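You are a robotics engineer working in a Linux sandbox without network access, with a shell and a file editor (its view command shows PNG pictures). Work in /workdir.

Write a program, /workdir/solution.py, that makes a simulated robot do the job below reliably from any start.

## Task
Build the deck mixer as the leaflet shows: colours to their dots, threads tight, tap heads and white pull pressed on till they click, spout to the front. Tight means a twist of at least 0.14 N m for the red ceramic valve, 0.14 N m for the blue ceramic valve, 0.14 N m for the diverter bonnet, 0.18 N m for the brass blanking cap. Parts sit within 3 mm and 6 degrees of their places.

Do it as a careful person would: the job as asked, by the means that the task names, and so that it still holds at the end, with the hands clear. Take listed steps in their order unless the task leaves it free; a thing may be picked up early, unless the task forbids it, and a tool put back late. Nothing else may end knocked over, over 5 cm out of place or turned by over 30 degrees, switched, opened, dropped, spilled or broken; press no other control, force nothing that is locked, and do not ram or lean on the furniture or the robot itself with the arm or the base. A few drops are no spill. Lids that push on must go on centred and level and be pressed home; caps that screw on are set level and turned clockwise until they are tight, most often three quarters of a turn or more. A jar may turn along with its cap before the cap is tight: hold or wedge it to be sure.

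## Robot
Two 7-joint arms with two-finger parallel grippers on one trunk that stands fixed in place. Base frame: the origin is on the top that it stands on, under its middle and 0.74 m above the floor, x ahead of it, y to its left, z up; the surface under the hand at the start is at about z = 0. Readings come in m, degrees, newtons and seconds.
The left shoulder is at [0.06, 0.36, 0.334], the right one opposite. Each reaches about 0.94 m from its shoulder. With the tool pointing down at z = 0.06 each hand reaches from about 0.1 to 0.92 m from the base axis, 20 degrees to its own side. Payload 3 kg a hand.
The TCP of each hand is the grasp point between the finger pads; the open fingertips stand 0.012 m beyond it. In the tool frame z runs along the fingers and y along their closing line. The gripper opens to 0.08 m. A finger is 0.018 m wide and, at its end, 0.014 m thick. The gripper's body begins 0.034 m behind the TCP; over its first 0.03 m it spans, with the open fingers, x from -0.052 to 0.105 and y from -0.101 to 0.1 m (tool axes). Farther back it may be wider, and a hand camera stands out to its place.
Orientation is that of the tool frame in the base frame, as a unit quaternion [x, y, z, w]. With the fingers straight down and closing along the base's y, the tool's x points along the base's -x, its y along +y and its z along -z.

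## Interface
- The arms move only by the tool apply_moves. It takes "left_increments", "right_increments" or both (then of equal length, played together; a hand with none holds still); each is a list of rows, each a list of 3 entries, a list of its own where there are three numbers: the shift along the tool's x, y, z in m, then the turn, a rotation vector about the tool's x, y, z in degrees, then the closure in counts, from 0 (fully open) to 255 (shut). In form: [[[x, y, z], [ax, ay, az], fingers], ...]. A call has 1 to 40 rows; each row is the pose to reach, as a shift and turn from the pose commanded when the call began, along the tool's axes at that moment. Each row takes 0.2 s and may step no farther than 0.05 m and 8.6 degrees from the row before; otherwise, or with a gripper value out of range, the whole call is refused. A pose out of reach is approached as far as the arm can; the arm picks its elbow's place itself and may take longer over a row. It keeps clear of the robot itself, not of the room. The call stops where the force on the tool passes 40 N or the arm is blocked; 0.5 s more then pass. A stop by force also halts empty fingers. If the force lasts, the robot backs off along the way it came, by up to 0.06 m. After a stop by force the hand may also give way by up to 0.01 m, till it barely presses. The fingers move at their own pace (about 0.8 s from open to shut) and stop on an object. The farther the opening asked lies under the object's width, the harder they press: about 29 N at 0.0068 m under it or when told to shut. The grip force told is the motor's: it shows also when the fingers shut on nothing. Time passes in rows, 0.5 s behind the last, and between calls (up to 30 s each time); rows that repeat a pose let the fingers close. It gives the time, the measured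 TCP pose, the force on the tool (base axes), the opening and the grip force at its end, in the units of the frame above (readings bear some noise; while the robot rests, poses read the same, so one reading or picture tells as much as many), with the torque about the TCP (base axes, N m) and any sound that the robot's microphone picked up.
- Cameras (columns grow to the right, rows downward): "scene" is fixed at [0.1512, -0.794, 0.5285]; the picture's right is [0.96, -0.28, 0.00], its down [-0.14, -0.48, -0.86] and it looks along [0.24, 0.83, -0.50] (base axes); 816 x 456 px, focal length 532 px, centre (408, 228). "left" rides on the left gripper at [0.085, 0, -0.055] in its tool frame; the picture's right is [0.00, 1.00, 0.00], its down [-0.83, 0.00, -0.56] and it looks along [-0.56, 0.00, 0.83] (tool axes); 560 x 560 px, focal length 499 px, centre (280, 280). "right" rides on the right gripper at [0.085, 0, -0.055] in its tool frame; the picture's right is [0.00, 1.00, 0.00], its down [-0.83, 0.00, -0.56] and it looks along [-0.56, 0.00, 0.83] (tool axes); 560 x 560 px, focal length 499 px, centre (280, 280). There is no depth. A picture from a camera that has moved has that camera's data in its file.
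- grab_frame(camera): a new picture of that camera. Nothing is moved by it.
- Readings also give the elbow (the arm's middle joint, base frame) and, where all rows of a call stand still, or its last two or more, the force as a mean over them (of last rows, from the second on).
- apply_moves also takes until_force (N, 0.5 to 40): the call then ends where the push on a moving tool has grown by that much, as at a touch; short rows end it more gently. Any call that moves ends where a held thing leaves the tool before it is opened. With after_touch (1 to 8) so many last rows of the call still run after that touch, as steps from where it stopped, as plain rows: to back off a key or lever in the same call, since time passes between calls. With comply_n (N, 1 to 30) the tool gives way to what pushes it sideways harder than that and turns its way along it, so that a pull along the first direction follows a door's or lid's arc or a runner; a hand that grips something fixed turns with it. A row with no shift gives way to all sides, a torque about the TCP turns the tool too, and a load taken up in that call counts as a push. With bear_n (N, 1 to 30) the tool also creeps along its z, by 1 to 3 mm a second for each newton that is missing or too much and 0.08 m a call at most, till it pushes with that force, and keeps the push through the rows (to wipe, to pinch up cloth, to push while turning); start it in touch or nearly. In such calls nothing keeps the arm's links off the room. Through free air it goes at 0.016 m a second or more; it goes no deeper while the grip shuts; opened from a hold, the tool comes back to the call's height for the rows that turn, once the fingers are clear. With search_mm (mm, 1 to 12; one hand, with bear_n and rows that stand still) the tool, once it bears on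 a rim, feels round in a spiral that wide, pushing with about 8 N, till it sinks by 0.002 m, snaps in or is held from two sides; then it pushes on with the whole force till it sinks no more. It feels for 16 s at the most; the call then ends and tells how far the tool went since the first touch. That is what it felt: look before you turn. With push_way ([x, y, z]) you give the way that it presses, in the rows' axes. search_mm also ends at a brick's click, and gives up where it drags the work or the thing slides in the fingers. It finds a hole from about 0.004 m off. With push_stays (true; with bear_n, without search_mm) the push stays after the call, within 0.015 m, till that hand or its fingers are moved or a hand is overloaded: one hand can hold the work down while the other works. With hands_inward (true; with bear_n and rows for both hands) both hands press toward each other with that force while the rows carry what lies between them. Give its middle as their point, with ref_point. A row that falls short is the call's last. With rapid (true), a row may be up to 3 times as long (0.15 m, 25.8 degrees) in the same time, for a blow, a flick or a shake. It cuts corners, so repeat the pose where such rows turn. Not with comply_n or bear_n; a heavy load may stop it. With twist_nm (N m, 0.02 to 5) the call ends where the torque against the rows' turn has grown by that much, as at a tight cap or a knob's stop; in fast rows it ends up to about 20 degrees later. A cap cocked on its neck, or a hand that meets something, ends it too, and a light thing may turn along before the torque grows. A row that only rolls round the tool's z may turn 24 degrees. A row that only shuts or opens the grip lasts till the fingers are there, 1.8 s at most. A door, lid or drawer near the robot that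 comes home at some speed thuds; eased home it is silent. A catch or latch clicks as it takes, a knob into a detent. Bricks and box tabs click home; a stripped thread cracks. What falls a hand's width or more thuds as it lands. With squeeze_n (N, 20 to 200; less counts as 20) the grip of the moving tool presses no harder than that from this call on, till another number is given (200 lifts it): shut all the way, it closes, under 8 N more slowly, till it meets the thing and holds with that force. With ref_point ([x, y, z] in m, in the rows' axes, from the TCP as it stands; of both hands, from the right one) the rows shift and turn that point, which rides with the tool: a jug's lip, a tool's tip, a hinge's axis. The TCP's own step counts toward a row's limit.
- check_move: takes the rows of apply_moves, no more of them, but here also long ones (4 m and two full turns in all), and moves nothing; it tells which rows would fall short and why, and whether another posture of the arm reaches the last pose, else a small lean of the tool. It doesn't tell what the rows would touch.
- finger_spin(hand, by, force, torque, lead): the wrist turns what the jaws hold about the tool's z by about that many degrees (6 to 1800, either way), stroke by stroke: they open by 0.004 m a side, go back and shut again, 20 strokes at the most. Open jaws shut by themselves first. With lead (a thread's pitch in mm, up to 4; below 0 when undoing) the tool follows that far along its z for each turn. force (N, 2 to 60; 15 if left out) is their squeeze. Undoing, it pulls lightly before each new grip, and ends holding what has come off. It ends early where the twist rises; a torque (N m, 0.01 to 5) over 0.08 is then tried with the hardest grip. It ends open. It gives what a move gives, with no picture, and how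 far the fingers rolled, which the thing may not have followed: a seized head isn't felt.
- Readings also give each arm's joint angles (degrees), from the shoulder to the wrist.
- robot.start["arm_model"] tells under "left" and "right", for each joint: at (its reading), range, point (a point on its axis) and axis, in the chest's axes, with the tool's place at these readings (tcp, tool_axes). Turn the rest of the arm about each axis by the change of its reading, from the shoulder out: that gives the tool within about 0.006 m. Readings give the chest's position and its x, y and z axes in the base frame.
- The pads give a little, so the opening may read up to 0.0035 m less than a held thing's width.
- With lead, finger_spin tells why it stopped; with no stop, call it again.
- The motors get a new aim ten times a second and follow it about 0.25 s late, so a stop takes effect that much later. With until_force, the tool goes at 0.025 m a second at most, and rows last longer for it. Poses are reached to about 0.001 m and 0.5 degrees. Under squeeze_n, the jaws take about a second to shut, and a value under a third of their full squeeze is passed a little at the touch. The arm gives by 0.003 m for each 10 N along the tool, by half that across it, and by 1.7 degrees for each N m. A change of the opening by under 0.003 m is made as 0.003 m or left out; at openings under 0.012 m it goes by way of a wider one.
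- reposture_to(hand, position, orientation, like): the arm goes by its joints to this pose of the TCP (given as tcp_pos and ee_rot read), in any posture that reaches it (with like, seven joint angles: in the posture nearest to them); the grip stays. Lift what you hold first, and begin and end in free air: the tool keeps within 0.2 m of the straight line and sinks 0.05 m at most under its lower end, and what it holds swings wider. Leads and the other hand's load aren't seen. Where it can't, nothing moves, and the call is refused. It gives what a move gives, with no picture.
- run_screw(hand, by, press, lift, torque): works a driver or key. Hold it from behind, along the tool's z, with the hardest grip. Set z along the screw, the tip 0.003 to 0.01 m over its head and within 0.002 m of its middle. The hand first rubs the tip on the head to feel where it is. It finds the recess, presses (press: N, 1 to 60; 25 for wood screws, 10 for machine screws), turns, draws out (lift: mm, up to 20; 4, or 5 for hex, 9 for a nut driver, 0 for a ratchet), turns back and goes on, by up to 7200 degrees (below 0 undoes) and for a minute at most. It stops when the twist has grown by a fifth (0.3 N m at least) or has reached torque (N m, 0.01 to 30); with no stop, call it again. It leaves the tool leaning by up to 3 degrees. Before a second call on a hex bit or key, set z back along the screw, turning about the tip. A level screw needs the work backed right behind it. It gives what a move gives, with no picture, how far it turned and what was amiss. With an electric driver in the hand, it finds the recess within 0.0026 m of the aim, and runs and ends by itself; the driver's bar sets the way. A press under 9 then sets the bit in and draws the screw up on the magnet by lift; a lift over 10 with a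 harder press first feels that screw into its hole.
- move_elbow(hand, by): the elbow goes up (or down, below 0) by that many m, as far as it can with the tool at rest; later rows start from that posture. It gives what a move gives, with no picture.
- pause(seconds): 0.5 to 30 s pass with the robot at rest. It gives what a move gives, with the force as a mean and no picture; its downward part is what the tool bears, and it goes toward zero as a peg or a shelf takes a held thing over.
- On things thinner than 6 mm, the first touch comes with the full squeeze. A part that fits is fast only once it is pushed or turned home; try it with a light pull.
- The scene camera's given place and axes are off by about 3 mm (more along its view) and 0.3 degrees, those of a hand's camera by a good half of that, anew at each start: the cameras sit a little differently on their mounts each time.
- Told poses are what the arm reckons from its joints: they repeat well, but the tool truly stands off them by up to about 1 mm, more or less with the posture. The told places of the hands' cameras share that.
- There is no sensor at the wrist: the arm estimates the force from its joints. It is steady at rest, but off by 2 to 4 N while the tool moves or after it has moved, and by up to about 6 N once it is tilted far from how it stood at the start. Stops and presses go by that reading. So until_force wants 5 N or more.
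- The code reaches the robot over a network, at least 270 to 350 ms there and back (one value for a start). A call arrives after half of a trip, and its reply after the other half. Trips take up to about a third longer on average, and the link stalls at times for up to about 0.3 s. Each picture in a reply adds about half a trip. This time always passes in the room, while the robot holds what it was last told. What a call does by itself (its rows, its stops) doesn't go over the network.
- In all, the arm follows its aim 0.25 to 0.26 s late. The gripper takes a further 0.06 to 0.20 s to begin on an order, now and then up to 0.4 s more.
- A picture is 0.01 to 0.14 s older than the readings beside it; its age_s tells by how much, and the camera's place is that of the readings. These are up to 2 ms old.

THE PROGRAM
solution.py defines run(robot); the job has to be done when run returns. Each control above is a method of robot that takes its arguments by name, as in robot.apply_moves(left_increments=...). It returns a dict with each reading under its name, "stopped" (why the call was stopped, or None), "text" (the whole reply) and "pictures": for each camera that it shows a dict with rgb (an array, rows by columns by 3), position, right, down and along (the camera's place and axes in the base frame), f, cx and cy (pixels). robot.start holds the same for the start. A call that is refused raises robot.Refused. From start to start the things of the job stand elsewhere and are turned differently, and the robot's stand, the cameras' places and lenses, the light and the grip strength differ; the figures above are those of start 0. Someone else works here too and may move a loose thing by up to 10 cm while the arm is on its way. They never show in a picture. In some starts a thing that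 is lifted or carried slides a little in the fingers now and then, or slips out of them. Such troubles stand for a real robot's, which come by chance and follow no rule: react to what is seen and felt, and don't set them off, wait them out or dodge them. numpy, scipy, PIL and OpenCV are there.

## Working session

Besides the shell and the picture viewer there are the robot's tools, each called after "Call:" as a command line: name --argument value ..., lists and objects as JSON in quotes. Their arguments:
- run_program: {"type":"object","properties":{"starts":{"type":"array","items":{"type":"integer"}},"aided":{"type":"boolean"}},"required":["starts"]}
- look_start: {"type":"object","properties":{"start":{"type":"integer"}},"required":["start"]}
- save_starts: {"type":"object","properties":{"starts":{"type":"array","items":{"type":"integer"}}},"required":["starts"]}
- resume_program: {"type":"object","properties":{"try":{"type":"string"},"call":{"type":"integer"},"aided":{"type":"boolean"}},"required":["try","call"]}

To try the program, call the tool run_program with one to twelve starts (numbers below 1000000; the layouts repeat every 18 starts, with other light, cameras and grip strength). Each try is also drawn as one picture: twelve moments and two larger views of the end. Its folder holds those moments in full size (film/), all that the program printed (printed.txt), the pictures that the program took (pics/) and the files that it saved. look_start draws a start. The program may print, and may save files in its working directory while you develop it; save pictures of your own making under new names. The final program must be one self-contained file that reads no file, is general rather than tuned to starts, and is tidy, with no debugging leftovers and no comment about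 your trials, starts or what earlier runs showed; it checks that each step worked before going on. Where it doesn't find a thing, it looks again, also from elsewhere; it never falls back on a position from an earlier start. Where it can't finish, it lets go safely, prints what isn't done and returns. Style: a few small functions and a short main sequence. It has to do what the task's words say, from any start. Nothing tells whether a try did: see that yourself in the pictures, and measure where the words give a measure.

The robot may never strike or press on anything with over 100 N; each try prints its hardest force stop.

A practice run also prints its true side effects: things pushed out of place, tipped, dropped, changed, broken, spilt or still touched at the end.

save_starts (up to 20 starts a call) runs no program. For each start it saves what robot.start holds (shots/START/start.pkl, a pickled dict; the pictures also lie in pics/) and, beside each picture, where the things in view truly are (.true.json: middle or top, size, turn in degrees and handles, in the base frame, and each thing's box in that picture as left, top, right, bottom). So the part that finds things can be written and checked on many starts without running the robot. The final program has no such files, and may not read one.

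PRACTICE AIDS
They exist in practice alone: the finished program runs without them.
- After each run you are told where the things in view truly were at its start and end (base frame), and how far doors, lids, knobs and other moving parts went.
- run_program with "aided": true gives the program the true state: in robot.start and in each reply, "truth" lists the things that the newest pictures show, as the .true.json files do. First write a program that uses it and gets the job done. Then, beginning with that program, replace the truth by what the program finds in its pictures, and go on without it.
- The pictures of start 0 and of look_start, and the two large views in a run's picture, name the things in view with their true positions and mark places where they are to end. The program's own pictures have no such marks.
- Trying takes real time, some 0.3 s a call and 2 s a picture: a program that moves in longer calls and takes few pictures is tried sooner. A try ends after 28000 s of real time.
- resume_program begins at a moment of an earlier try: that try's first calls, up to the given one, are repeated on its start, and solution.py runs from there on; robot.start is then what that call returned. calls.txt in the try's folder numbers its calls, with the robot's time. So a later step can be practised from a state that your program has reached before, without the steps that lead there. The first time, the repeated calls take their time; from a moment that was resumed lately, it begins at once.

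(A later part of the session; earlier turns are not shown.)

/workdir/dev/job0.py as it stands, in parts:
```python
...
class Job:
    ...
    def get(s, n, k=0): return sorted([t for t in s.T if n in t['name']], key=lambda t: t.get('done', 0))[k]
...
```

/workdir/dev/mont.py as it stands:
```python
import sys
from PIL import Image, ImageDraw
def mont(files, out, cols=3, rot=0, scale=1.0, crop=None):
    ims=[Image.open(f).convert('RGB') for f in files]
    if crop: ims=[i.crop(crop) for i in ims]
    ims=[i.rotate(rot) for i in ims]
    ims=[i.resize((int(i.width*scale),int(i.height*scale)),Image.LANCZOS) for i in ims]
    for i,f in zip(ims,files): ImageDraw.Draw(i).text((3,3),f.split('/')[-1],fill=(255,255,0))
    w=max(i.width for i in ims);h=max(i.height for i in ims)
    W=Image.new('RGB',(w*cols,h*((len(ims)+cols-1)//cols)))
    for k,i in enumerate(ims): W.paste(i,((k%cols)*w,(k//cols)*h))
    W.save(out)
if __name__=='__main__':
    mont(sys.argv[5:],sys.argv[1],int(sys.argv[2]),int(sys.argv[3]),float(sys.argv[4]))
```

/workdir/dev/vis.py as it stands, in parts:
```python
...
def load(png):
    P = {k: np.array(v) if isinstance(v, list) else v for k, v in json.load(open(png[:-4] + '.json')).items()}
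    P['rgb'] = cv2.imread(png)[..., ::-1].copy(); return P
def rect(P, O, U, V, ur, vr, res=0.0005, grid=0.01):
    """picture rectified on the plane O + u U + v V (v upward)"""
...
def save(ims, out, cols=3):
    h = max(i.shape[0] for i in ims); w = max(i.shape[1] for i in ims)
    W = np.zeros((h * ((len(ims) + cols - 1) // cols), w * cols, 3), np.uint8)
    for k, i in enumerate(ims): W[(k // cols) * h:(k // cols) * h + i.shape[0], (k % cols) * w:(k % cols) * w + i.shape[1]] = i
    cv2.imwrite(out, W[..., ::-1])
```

```bash
cd /workdir; cat runs/017_start0/printed.txt | sed 's/stopped in row \([0-9]*\) ([a-z]* hand): the \([a-z]*\)[^|]*/STOP \1 \2/' | cut -c1-150; tail -1 runs/017_start0/calls.txt
```

```text
PICK black seat seal right cost 22 gap 0.014 [ 71.  27.   2. 122.  -2.  31.  -1.] [0.228  0.186  0.0235]
   grip [0.2285 0.1861 0.0241] F [-0.7  0.   0.4] Tz -0.05 w 0.0212 g 29.4 None
   lift [0.2276 0.186  0.0833] F [-1.   1.1 -3.3] Tz -0.06 w 0.0212 g 28.9 None
  above cost 7 gap 0.013 [ 62.  10.  -2. 140.   1.  30.   0.] [0.2972 0.0633 0.064 ]
   pre [0.2974 0.0638 0.0733] F [-0.3  0.5 -1.4] Tz -0.03 w 0.0212 g 29.2 
   down [0.2976 0.0636 0.064 ] F [-1.3  0.6 -0.5] Tz -0.01 w 0.0212 g 28.9 None
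   -> [0.297, 0.062, 0.041] [0.036, 0.046] 15.0 0
PICK red ceramic valve left cost 113 gap 0.012 [ 49.  43.  29.  97. -26.  47. -76.] [ 0.249 -0.286  0.041]
Traceback (most recent call last):
  File "solution.py", line 199, in call
    reply = getattr(self.robot, control)(**arguments)
Refused: it found no way there; nothing moved

During handling of the above exception, another exception occurred:

Traceback (most recent call last):
  File "solution.py", line 488, in run
    t = j.get('red cer'); a = j.pick(t); p, Rt = j.above(a, t, (0, 0.1), 0.042, yaws=(0, 15, 30, -15, -30)); j.down(a, p, Rt, 0.014)
                              ~~~~~~^^^
  File "solution.py", line 438, in pick
    s.obst(); a.go(q); a.set_opening(op); a.move(p + UP * 0.06, Rt, settle=2); s.grab(a, 'hover ' + t['name'])
              ~~~~^^^
  File "solution.py", line 344, in go
    self.travel(goal)
    ~~~~~~~~~~~^^^^^^
  File "solution.py", line 329, in travel
    reply = self.call('reposture_to', hand=self.hand, position=p[0].tolist(), like=q.tolist(),
  File "solution.py", line 201, in call
    raise Trouble(f'{control} was refused: {refusal}')
<run_path>.Trouble: reposture_to was refused: it found no way there; nothing moved
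32 60.1 s reposture_to
```

```bash
cd /workdir && cat dev/e5.py; ls runs/008_start3/pics runs/008_start12/pics | tr '\n' ' '; cat runs/008_start3/printed.txt | cut -c1-160; python3 dev/mont.py /tmp/m.png 4 0 0.75 $(ls runs/008_start3/pics/0*.png | grep -v 000_)
```

```text
import pickle, time
class Room:
    def __init__(s): s.set({})
    def set(s, d):
        s.things = d
        s.points = np.concatenate([lattice(np.arange(-0.13, 0.075, 0.02), [-0.04, 0, 0.04], np.arange(0, 0.101, 0.02))] + list(d.values()))
        s.tree = cKDTree(s.points)
def truth_points(t):
    c = np.array(t['centre']); sx, sy, sz = t['size']
    if 'leaflet' in t['name']:
        g = lattice(np.linspace(0, 1, 25), np.linspace(-0.21, 0.21, 29))
        return c * [1, 1, 0] + np.c_[-0.0965 + 0.134 * g[:, 0], g[:, 1], 0.265 * g[:, 0]] @ turn(UP, t['yaw'] + 90).T
    g = lattice(*[np.linspace(-s / 2, s / 2, int(s / 0.008) + 2) for s in (sx, sy, sz)])
    if t['tilt'] > 45: g = g * [1.3, 1.3, 0.7]
    return c + g @ turn(UP, t['yaw']).T
def setup(robot):
    readings = dict(robot.start); room = Room()
    L, R = (Arm(robot, h, readings, room) for h in ('left', 'right'))
    L.other, R.other = R, L
    return L, R, room
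def grab(arm, log, tag):
    rep = arm.call('grab_frame', camera=arm.hand)
    P = rep['pictures'][arm.hand]
    log.append(dict(tag=tag, P=P, hand=arm.hand, p=arm.p, R=arm.R, opening=arm.opening, q={a.hand: a.q for a in (arm, arm.other)}, truth=rep.get('truth')))
    return rep
def run(robot):
    np.set_printoptions(precision=3, suppress=True, linewidth=200)
    L, R, room = setup(robot); log = []
    T = [t for t in robot.start['truth'] if 'yaw' in t and 'board' not in t['name']]
    room.set({i: truth_points(t) for i, t in enumerate(T)})
    for a in (L, R):
        a.move(a.p * [1, 1, 0] + UP * 0.37)
    def view(a, target, dist, yaws, pitch):
        best = []
        for yaw in yaws:
            Rt = tool(yaw, pitch); p = target - Rt @ (CAMERA_ALONG * dist + CAMERA_PLACE)
            best += a.postures([(p, Rt)])[:1]
        return min(best, key=lambda b: b[0]) if best else None
    for a, s in ((L, 1), (R, -1)):
        for x, y, yaws in ((0.40, 0.45, (0,)), (0.40, 0.2, (0,)), (0.40, -0.02, (0,)), (0.2, 0.05, (180,)), (0.2, 0.2, (-170,)), (0.26, 0.5, (170,))):
            t0 = time.process_time()
            b = view(a, np.array([x, y * s, 0]), 0.42, [s * k for k in yaws] , -28 if yaws[0] == 0 else -10)
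            print(a.hand, x, y, b, time.process_time() - t0)
            if b is None: continue
            try:
                a.go(b[1]); grab(a, log, 'survey')
            except Trouble as e: print(e)
            print('   ', a.q, a.readings['clock'], time.process_time() - t0)
    pickle.dump(log, open('log.pkl', 'wb'))
runs/008_start12/pics: 000_left.json 000_left.png 000_right.json 000_right.png 000_scene.json 000_scene.png 017_right.json 017_right.png 020_right.json 020_right.png 024_right.json 024_right.png 027_right.json 027_right.png 031_right.json 031_right.png  runs/008_start3/pics: 000_left.json 000_left.png 000_right.json 000_right.png 000_scene.json 000_scene.png 006_left.json 006_left.png 009_left.json 009_left.png 013_left.json 013_left.png 017_left.json 017_left.png 020_left.json 020_left.png 024_left.json 024_left.png 029_right.json 029_right.png 033_right.json 033_right.png 036_right.json 036_right.png 040_right.json 040_right.png 043_right.json 043_right.png 047_right.json 047_right.png left 0.4 0.45 (np.float64(24.658673038078238), array([ -0.162, -15.884, -10.628, 133.634,  -7.423,  89.739,  -7.818])) 0.015337501000000031
    [  0.  -15.8 -10.7 133.6  -7.4  89.7  -7.7] 7.7 0.03452856500000001
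left 0.4 0.2 (np.float64(12.862246989122802), array([ 17.929, -12.329,   1.955, 130.562,   9.542,  88.379,  17.205])) 0.013639229999999947
    [ 16.8 -12.4   3.  130.6   9.8  88.1  17.1] 11.5 0.031904323999999984
left 0.4 -0.02 (np.float64(18.611039606414725), array([ 44.227,   6.779,  -3.449, 109.025,  18.277,  86.367,  35.955])) 0.013288350000000004
    [ 42.6   6.6  -1.8 109.3  18.1  86.   36.1] 15.7 0.03160880500000002
left 0.2 0.05 (np.float64(33.960737263394044), array([  49.623,  -29.815,    5.639,  152.558,   -6.835,   51.519, -121.352])) 0.014097000999999998
    [  50.3  -29.9    4.9  152.6   -7.2   51.6 -121.1] 22.7 0.03627612800000002
left 0.2 0.2 (np.float64(78.20062342536109), array([  44.956,  -58.575,   -9.59 ,  169.   ,  -17.641,   63.65 , -123.442])) 0.014031660000000001
    [  45.1  -58.7   -9.9  169.1  -17.8   63.6 -123.5] 26.1 0.034553946
left 0.26 0.5 (np.float64(67.41311975810353), array([  14.344,  -58.033,  -38.601,  162.689,  -32.454,   62.121, -187.444])) 0.016208893000000002
    [  14.8  -58.2  -38.9  162.5  -32.8   62.4 -186.9] 30.2 0.036278168
right 0.4 0.45 (np.float64(22.86171687570286), array([-35.458, -16.958,  22.272, 133.781,  -0.912,  89.076, -15.364])) 0.014551951999999979
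    [-34.6 -16.9  21.3 133.8  -1.1  89.1 -15.3] 39.7 0.04120540199999995
right 0.4 0.2 (np.float64(17.85940525809705), array([ 17.924, -12.333,   1.948, 130.576,   9.533,  88.381,  17.196])) 0.014667950999999957
    [ 17.6 -12.4   2.2 130.6   9.6  88.4  17.1] 44.0 0.035236088
right 0.4 -0.02 (np.float64(18.460986746449525), array([ 44.227,   6.769,  -3.457, 109.046,  18.275,  86.371,  35.945])) 0.014983252000000058
    [ 44.6   6.6  -3.8 109.3  18.2  86.2  36. ] 47.4 0.034537356000000075
right 0.2 0.05 (np.float64(33.93934711367237), array([  49.658,  -29.854,    5.592,  152.596,   -6.862,   51.534, -121.343])) 0.013828840999999925
    [  50.3  -29.9    5.   152.6   -7.    51.4 -121.2] 54.3 0.03572493700000001
right 0.2 0.2 (np.float64(78.50217017186793), array([  45.354,  -58.671,  -10.007,  169.   ,  -18.057,   63.791, -123.124])) 0.013274039999999987
    [  45.5  -58.8  -10.3  169.   -18.2   63.9 -123.3] 57.7 0.032077204000000026
right 0.26 0.5 (np.float64(67.38819413579687), array([  14.324,  -58.011,  -38.608,  162.675,  -32.451,   62.121, -187.473])) 0.013652539999999935
    [  14.6  -58.3  -39.   162.8  -32.8   62.1 -187.4] 61.8 0.033645335
```

View /tmp/m.png

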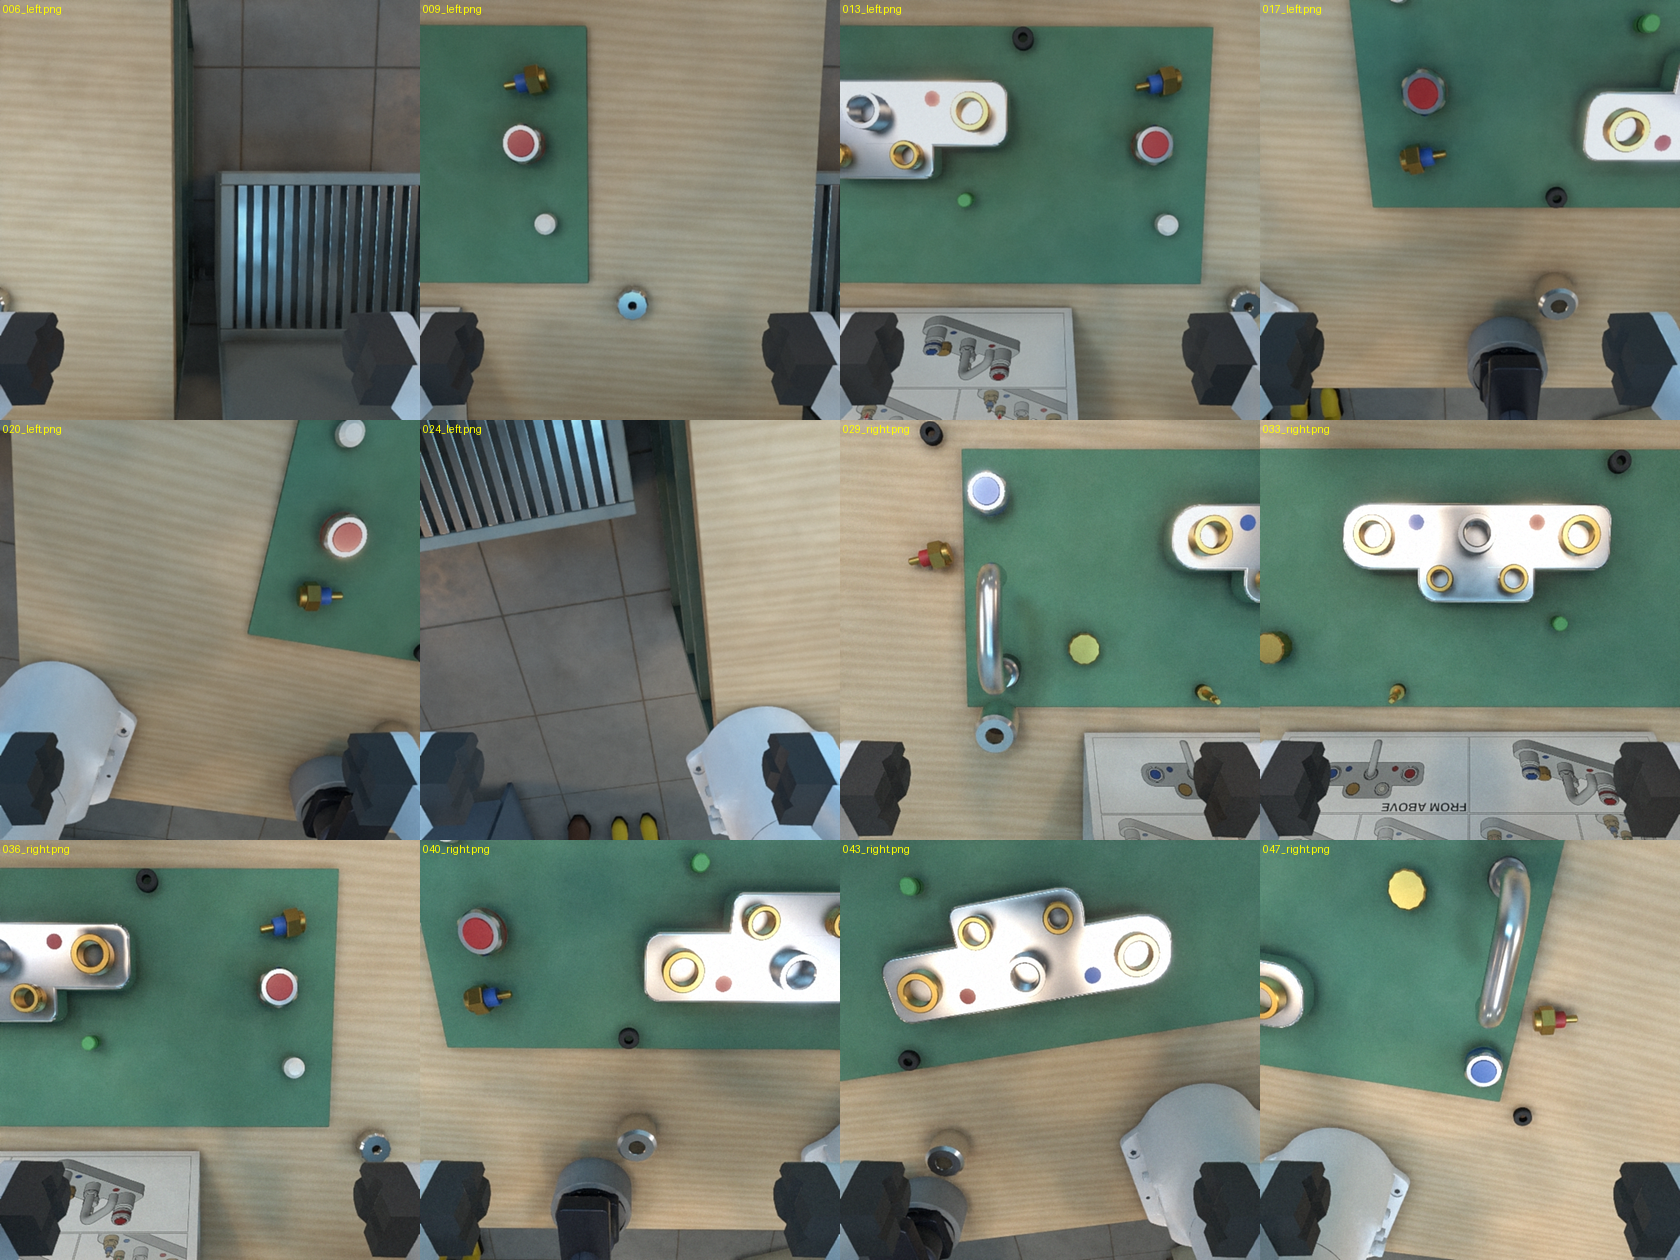

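```bash
cd /workdir && python3 - <<'E'
import pickle
for r in ('007_start8','006_start8','003_start0','013_start8'):
    try: L=pickle.load(open(f'runs/{r}/log.pkl','rb'))
    except Exception as e: print(r,e); continue
    print(r,[(i,l.get('tag')) for i,l in enumerate(L)] if isinstance(L,list) and isinstance(L[0],dict) else type(L))
E
cat dev/m1.py dev/m2.py
```

```text
007_start8 <class 'list'>
006_start8 [Errno 2] No such file or directory: 'runs/006_start8/log.pkl'
003_start0 [Errno 2] No such file or directory: 'runs/003_start0/log.pkl'
013_start8 [(0, 'hover black seat seal'), (1, 'lifted black seat seal'), (2, 'above black seat seal'), (3, 'pre'), (4, 'after black seat seal'), (5, 'hover black seat seal'), (6, 'lifted black seat seal'), (7, 'above black seat seal'), (8, 'pre'), (9, 'after black seat seal'), (10, 'hover blue ceramic valve'), (11, 'lifted blue ceramic valve'), (12, 'above blue ceramic valve'), (13, 'pre'), (14, 'after blue ceramic valve'), (15, 'hover diverter piston'), (16, 'lifted diverter piston'), (17, 'above diverter piston'), (18, 'pre'), (19, 'after diverter piston'), (20, 'hover green check valve'), (21, 'lifted green check valve'), (22, 'above green check valve'), (23, 'pre'), (24, 'after green check valve'), (25, 'hover diverter bonnet'), (26, 'lifted diverter bonnet'), (27, 'above diverter bonnet'), (28, 'pre'), (29, 'after diverter bonnet'), (30, 'hover brass blanking cap'), (31, 'lifted brass blanking cap'), (32, 'above brass blanking cap'), (33, 'pre'), (34, 'after brass blanking cap')]
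import sys; sys.path.insert(0,'dev')
from vis import *
from scipy.optimize import least_squares
from scipy.ndimage import map_coordinates
from scipy.spatial.transform import Rotation as Rot
np.set_printoptions(precision=2,suppress=True,linewidth=200)
Ps=[load(f'runs/003_start0/pics/{n:03d}_right.png') for n in (19,21,24,26,29,31)]
ims=[]
O=np.array([0.2955,-0.037,0])
for P,z,u in ((Ps[2],0.055,0.1),(Ps[1],0.061,0),(Ps[0],0.055,-0.1)):
    ims.append(rect(P,O+[0,0,z],[0,-1,0],[1,0,0],(-u-0.06,-u+0.06),(-0.04,0.075),0.0002,0.005))
for P,x,u in ((Ps[5],0,0.1),(Ps[4],0,0),(Ps[3],0.048,-0.03)):
    ims.append(rect(P,O+[x,0,0],[0,-1,0],[0,0,1],(-u-0.06,-u+0.06),(-0.02,0.095),0.0002,0.005))
save(ims,'/tmp/a.png',3)
import sys; sys.path.insert(0,'dev')
from vis import *
from scipy.optimize import least_squares
from scipy.ndimage import map_coordinates, gaussian_filter
from scipy.spatial.transform import Rotation as Rot
np.set_printoptions(precision=2,suppress=True,linewidth=200)
Ps=[load(f'runs/003_start0/pics/{n:03d}_right.png') for n in (19,21,24,26,29,31)]
for P in Ps: P['sm']=gaussian_filter(P['rgb'].astype(float),(0.7,0.7,0))
# features: x,y,z,r1,r2 (mm, base frame)
F={'red':[298.5,64.5,52,17,12.3],'blue':[296.5,-137.5,52,17,12.3],'mid':[297.2,-37.5,61,16.8,13],'div':[338,-2.5,57,12.3,9.6],'chk':[336.8,-72.5,57,11.8,8.8],'rd':[284.5,25,34,8],'bd':[283,-99.5,34,8]}
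th=np.linspace(0,2*np.pi,90,endpoint=False)
def pts(P,f,r): return proj(P,(np.array(f[:3])+r*np.c_[np.cos(th),np.sin(th),0*th])/1000)-0.5
def match(P,f,r,rng):
    u=pts(P,f,r); n=pts(P,f,r+0.1)-u; t=np.roll(u,-1,0)-np.roll(u,1,0); n=np.c_[t[:,1],-t[:,0]]; n/=np.linalg.norm(n,axis=1)[:,None]
    s=np.arange(-rng,rng+.01,0.25); X=u[:,None]+s[None,:,None]*n[:,None]
    v=np.stack([map_coordinates(P['sm'][...,c],[X[...,1],X[...,0]],order=1) for c in range(3)],-1)
    g=np.linalg.norm(np.gradient(v,axis=1),axis=2)*4*np.exp(-0.5*(s/rng/1.2)**2); k=g.argmax(1)
    ok=(g.max(1)>6)&(k>0)&(k<len(s)-1)&(u.min(1)>6)&(u.max(1)<554)
    return u+s[k][:,None]*n,n,ok
for name,f in F.items():
    f=np.array(f,float)
    for rng in (8,6,4,3,2,2,2):
        M=[(P,j,match(P,f,f[j],rng)) for P in Ps for j in range(3,len(f))]
        res=lambda f: np.concatenate([((pts(P,f,f[j])-m[0])*m[1]).sum(1)[m[2]] for P,j,m in M])
        f=least_squares(res,f,loss='cauchy',f_scale=1).x
    print(name,f,np.median(abs(res(f)))); F[name]=f
ims=[]
for P in Ps:
    im=P['rgb'].copy()
    for f in F.values():
        for r in f[3:]:
            for u in pts(P,f,r)[::2]:
                if 0<u[0]<559 and 0<u[1]<559: im[int(round(u[1])),int(round(u[0]))]=(255,0,255)
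    ims.append(im)
save(ims,'/tmp/a.png')
u=F['red'][:2]-F['blue'][:2]; print(np.linalg.norm(u)); u/=np.linalg.norm(u); v=np.array([u[1],-u[0]]); o=(F['red'][:2]+F['blue'][:2])/2
for n,f in F.items(): print(n,np.array([(f[:2]-o)@v,(f[:2]-o)@u,*f[2:]]))
```

```bash
cd /workdir && python3 - <<'E'
import sys; sys.path.insert(0,'dev')
from vis import *
L=pickle.load(open('runs/007_start8/log.pkl','rb'))
print([ (i,l[0] if isinstance(l,tuple) else l) if not isinstance(l,dict) else i for i,l in enumerate(L)][:3] if False else [(i,[x for x in l if isinstance(x,str)]) for i,l in enumerate(L)])
ims=[]
for k in (0,4,12,7,14,6):
    P=load(f'shots/{k}/pics/000_scene.png'); T=json.load(open(f'shots/{k}/pics/000_scene.true.json'))['things']
    t=[t for t in T if 'spout' in t['name']]
    if not t: continue
    t=t[0]; print(k,t,P['position'],P['f'])
    ims.append(rect(P,np.array([t['centre'][0],t['centre'][1],0]),[1,0,0],[0,0,1],(-0.08,0.08),(-0.01,0.15),0.0003,0.01))
save(ims,'/tmp/a.png',3)
E
```

```text
[(0, ['diverter bonnet']), (1, ['white diverter pull']), (2, ['red tap head']), (3, ['blue ceramic valve']), (4, ['chrome shroud']), (5, ['black seat seal']), (6, ['brass blanking cap']), (7, ['diverter piston']), (8, ['green check valve']), (9, ['swivel spout'])]
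0 {'name': 'swivel spout', 'centre': [0.384, -0.343, 0.068], 'size': [0.032, 0.124, 0.129], 'yaw': -91.0, 'tilt': 3, 'foot_top_z': [0.0, 0.137], 'box': [441, 306, 533, 372]} [ 0.1512 -0.794   0.5285] 531.6
4 {'name': 'swivel spout', 'centre': [0.341, -0.35, 0.068], 'size': [0.032, 0.124, 0.129], 'yaw': -90.0, 'tilt': 3, 'foot_top_z': [0.0, 0.137], 'box': [457, 173, 480, 206]} [-0.1017 -0.0166  0.8909] 293.0
12 {'name': 'swivel spout', 'centre': [0.341, -0.35, 0.068], 'size': [0.032, 0.124, 0.129], 'yaw': -90.0, 'tilt': 3, 'foot_top_z': [0.0, 0.137], 'box': [592, 117, 626, 185]} [ 0.0385 -0.0106  1.0912] 619.0
7 {'name': 'swivel spout', 'centre': [0.391, -0.35, 0.068], 'size': [0.032, 0.124, 0.129], 'yaw': -90.0, 'tilt': 3, 'foot_top_z': [0.0, 0.137], 'box': [433, 271, 524, 343]} [ 0.0825 -0.8813  0.4182] 557.2
14 {'name': 'swivel spout', 'centre': [0.391, -0.2, 0.068], 'size': [0.032, 0.124, 0.129], 'yaw': -90.0, 'tilt': 3, 'foot_top_z': [0.0, 0.137], 'box': [556, 259, 587, 323]} [-0.0368 -0.0767  1.0519] 604.1
6 {'name': 'swivel spout', 'centre': [0.341, -0.25, 0.068], 'size': [0.032, 0.124, 0.129], 'yaw': -90.0, 'tilt': 3, 'foot_top_z': [0.0, 0.137], 'box': [534, 223, 556, 268]} [-0.0973  0.0127  0.894 ] 357.9
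```

View /tmp/a.png

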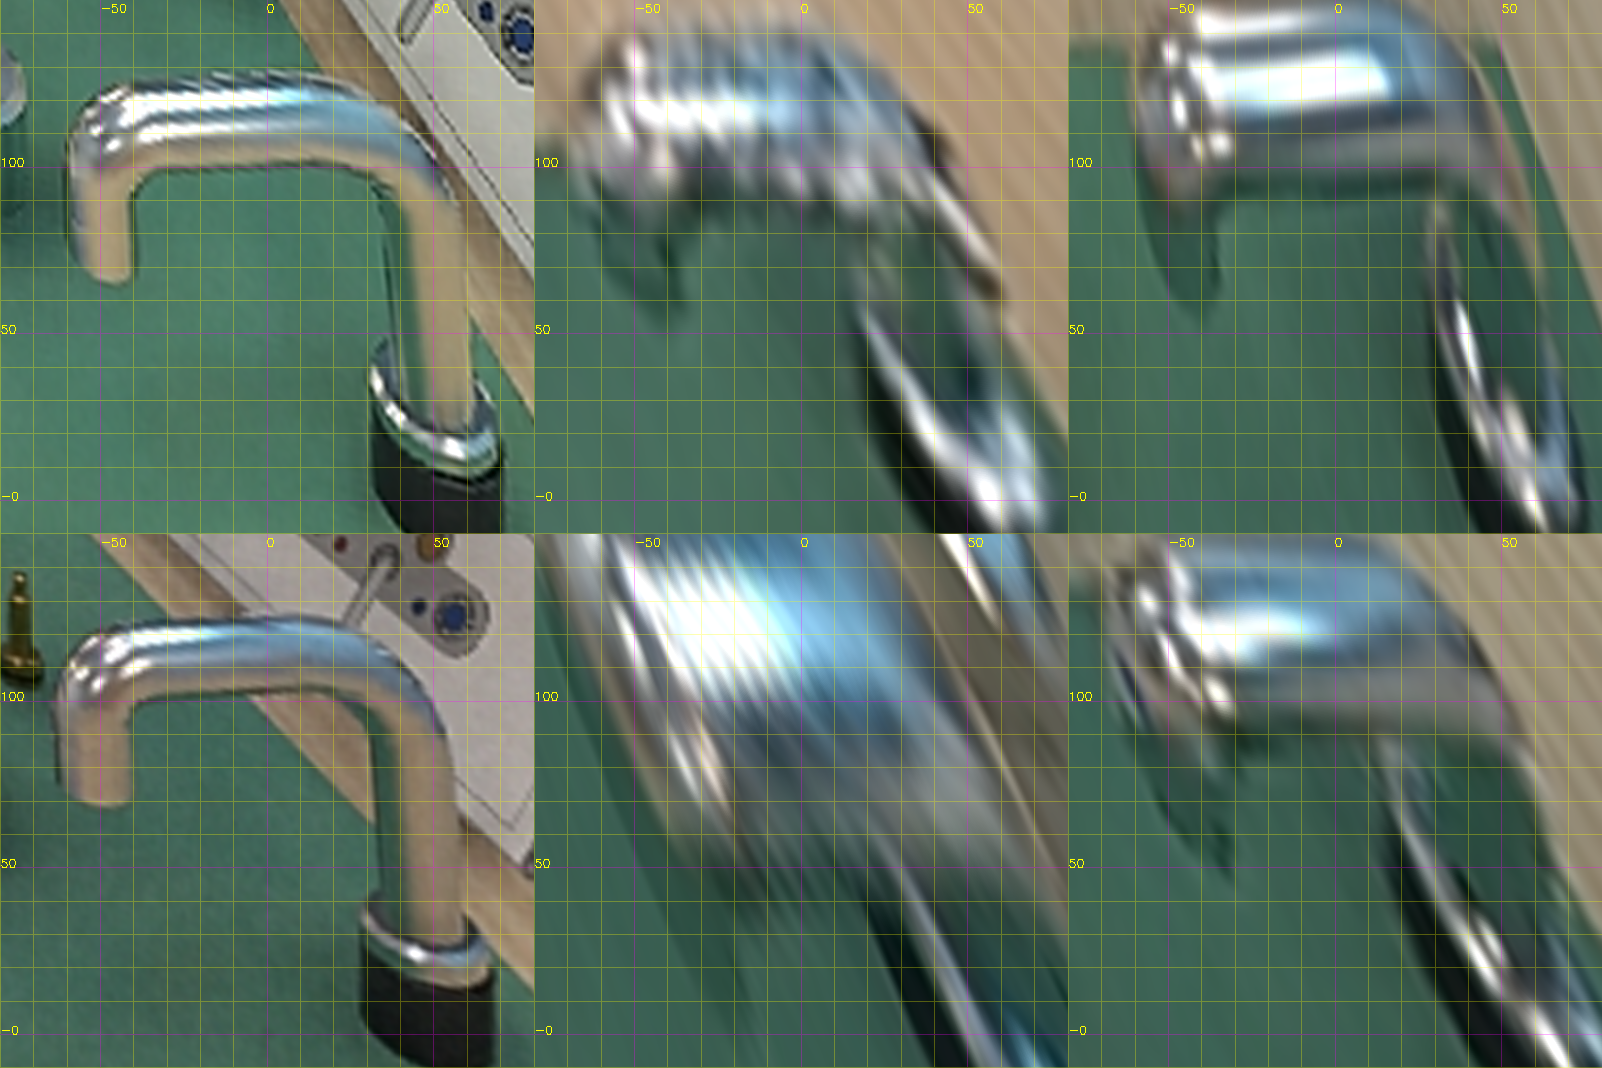

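```bash
cd /workdir && cat dev/e4.py | tail -32; cat runs/007_start8/printed.txt | cut -c1-200 | head -30
```

```text
        n = t['name']; c = np.array(t['centre'])
        if n in ('mixer leaflet', 'chrome mixer body', 'green parts board') or n in seen or 'dryer' in n: continue
        if n in ('red ceramic valve', 'blue tap head'): continue
        seen.add(n)
        z = max(t['foot_top_z'][1] + 0.003, t['foot_top_z'][0] + 0.014)
        yaw = 0
        if 'spout' in n: z = 0.125; c = c + [0.01, 0, 0]; yaw = 45
        if 'valve' in n and 'cer' in n: z -= 0.004
        if n in ('diverter piston',): yaw = 0
        if n == 'black seat seal': yaw = 90
        rep('right', [c[0], c[1], 0.2], tool(yaw), home)
        w = t['size'][0] + 0.02
        g = int(max(0, 255 * (1 - w / 0.08)))
        b.go('right', [c[0], c[1], z + 0.05], grip=g, hold=2); P0 = b.pic('right')
        b.go('right', [c[0], c[1], z], step=0.015, hold=2)
        r = b.go('right', [c[0], c[1], z], grip=255, hold=5, squeeze_n=25)
        print(n, 'width', r['right_width'], r['right_gripper_force'], r['right_tcp_pos'])
        b.go('right', [c[0], c[1], 0.2], step=0.02)
        P1 = b.pic('right')
        rep('right', S + ([0, 0, 0.06] if 'spout' in n else 0), tool(90 if 'spout' not in n else 135), home)
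        rep('left', obs, R)
        Pa = b.pic('left'); pa = b.pose('right')
        b.go('right', S + ([0, -0.07, 0.0] if 'spout' in n else [0, -0.01, -0.005]), tool(90 if 'spout' not in n else 135, 0 if 'spout' in n else 45), hold=2)
        Pb = b.pic('left'); pb = b.pose('right')
        log.append((n, P0, P1, Pa, pa, Pb, pb))
        away()
        rep('right', S + [0, -0.05, 0], tool(90), home)
        rep('right', [c[0], c[1], 0.2], tool(yaw), home)
        b.go('right', [c[0], c[1], z + 0.02], step=0.03); b.go('right', [c[0], c[1], z + 0.0005], step=0.005)
        b.go('right', [c[0], c[1], z + 0.0005], grip=g, hold=3)
        b.go('right', [c[0], c[1], 0.2])
        pickle.dump(log, open('log.pkl', 'wb'))
stopped: stopped in row 2 (right hand): the force on the tool passed its limit at 135 N (the readings are from after the stop); the commanded pose is now the measured one
diverter bonnet width 0.0486 0.0 [0.323, 0.2578, 0.0368]
stopped: stopped in row 2 (right hand): the force on the tool passed its limit at 41 N (the readings are from after the stop); the commanded pose is now the measured one
white diverter pull width 0.0206 22.0 [0.4288, 0.2032, 0.0271]
stopped: stopped in row 4 (right hand): the force on the tool passed its limit at 40 N (the readings are from after the stop); the commanded pose is now the measured one
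stopped: stopped in row 3 (right hand): the force on the tool passed its limit at 85 N (the readings are from after the stop); the commanded pose is now the measured one
red tap head width 0.0546 0.2 [0.3303, 0.1911, 0.0438]
blue ceramic valve width 0.0 16.5 [0.255, 0.1547, 0.0501]
stopped: stopped in row 5 (right hand): the force on the tool passed its limit at 40 N (the readings are from after the stop); the commanded pose is now the measured one
chrome shroud width 0.0164 2.3 [0.3147, 0.1301, 0.0551]
stopped: stopped in row 2 (right hand): the force on the tool passed its limit at 41 N (the readings are from after the stop); the commanded pose is now the measured one
black seat seal width 0.0203 22.1 [0.1646, 0.0521, 0.0139]
brass blanking cap width 0.0333 22.2 [0.4407, -0.0918, 0.0296]
diverter piston width 0.0077 28.9 [0.3912, -0.1183, 0.0521]
green check valve width 0.0136 23.0 [0.4785, -0.3132, 0.0327]
swivel spout width 0.0357 21.2 [0.4027, -0.4022, 0.1266]
stopped: stopped in row 3 (right hand): the held thing left the tool; the commanded pose is now the measured one
stopped: stopped in row 5 (right hand): the force on the tool passed its limit at 48 N (the readings are from after the stop); the commanded pose is now the measured one
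stopped: stopped in row 2 (right hand): the force on the tool passed its limit at 65 N (the readings are from after the stop); the commanded pose is now the measured one
```

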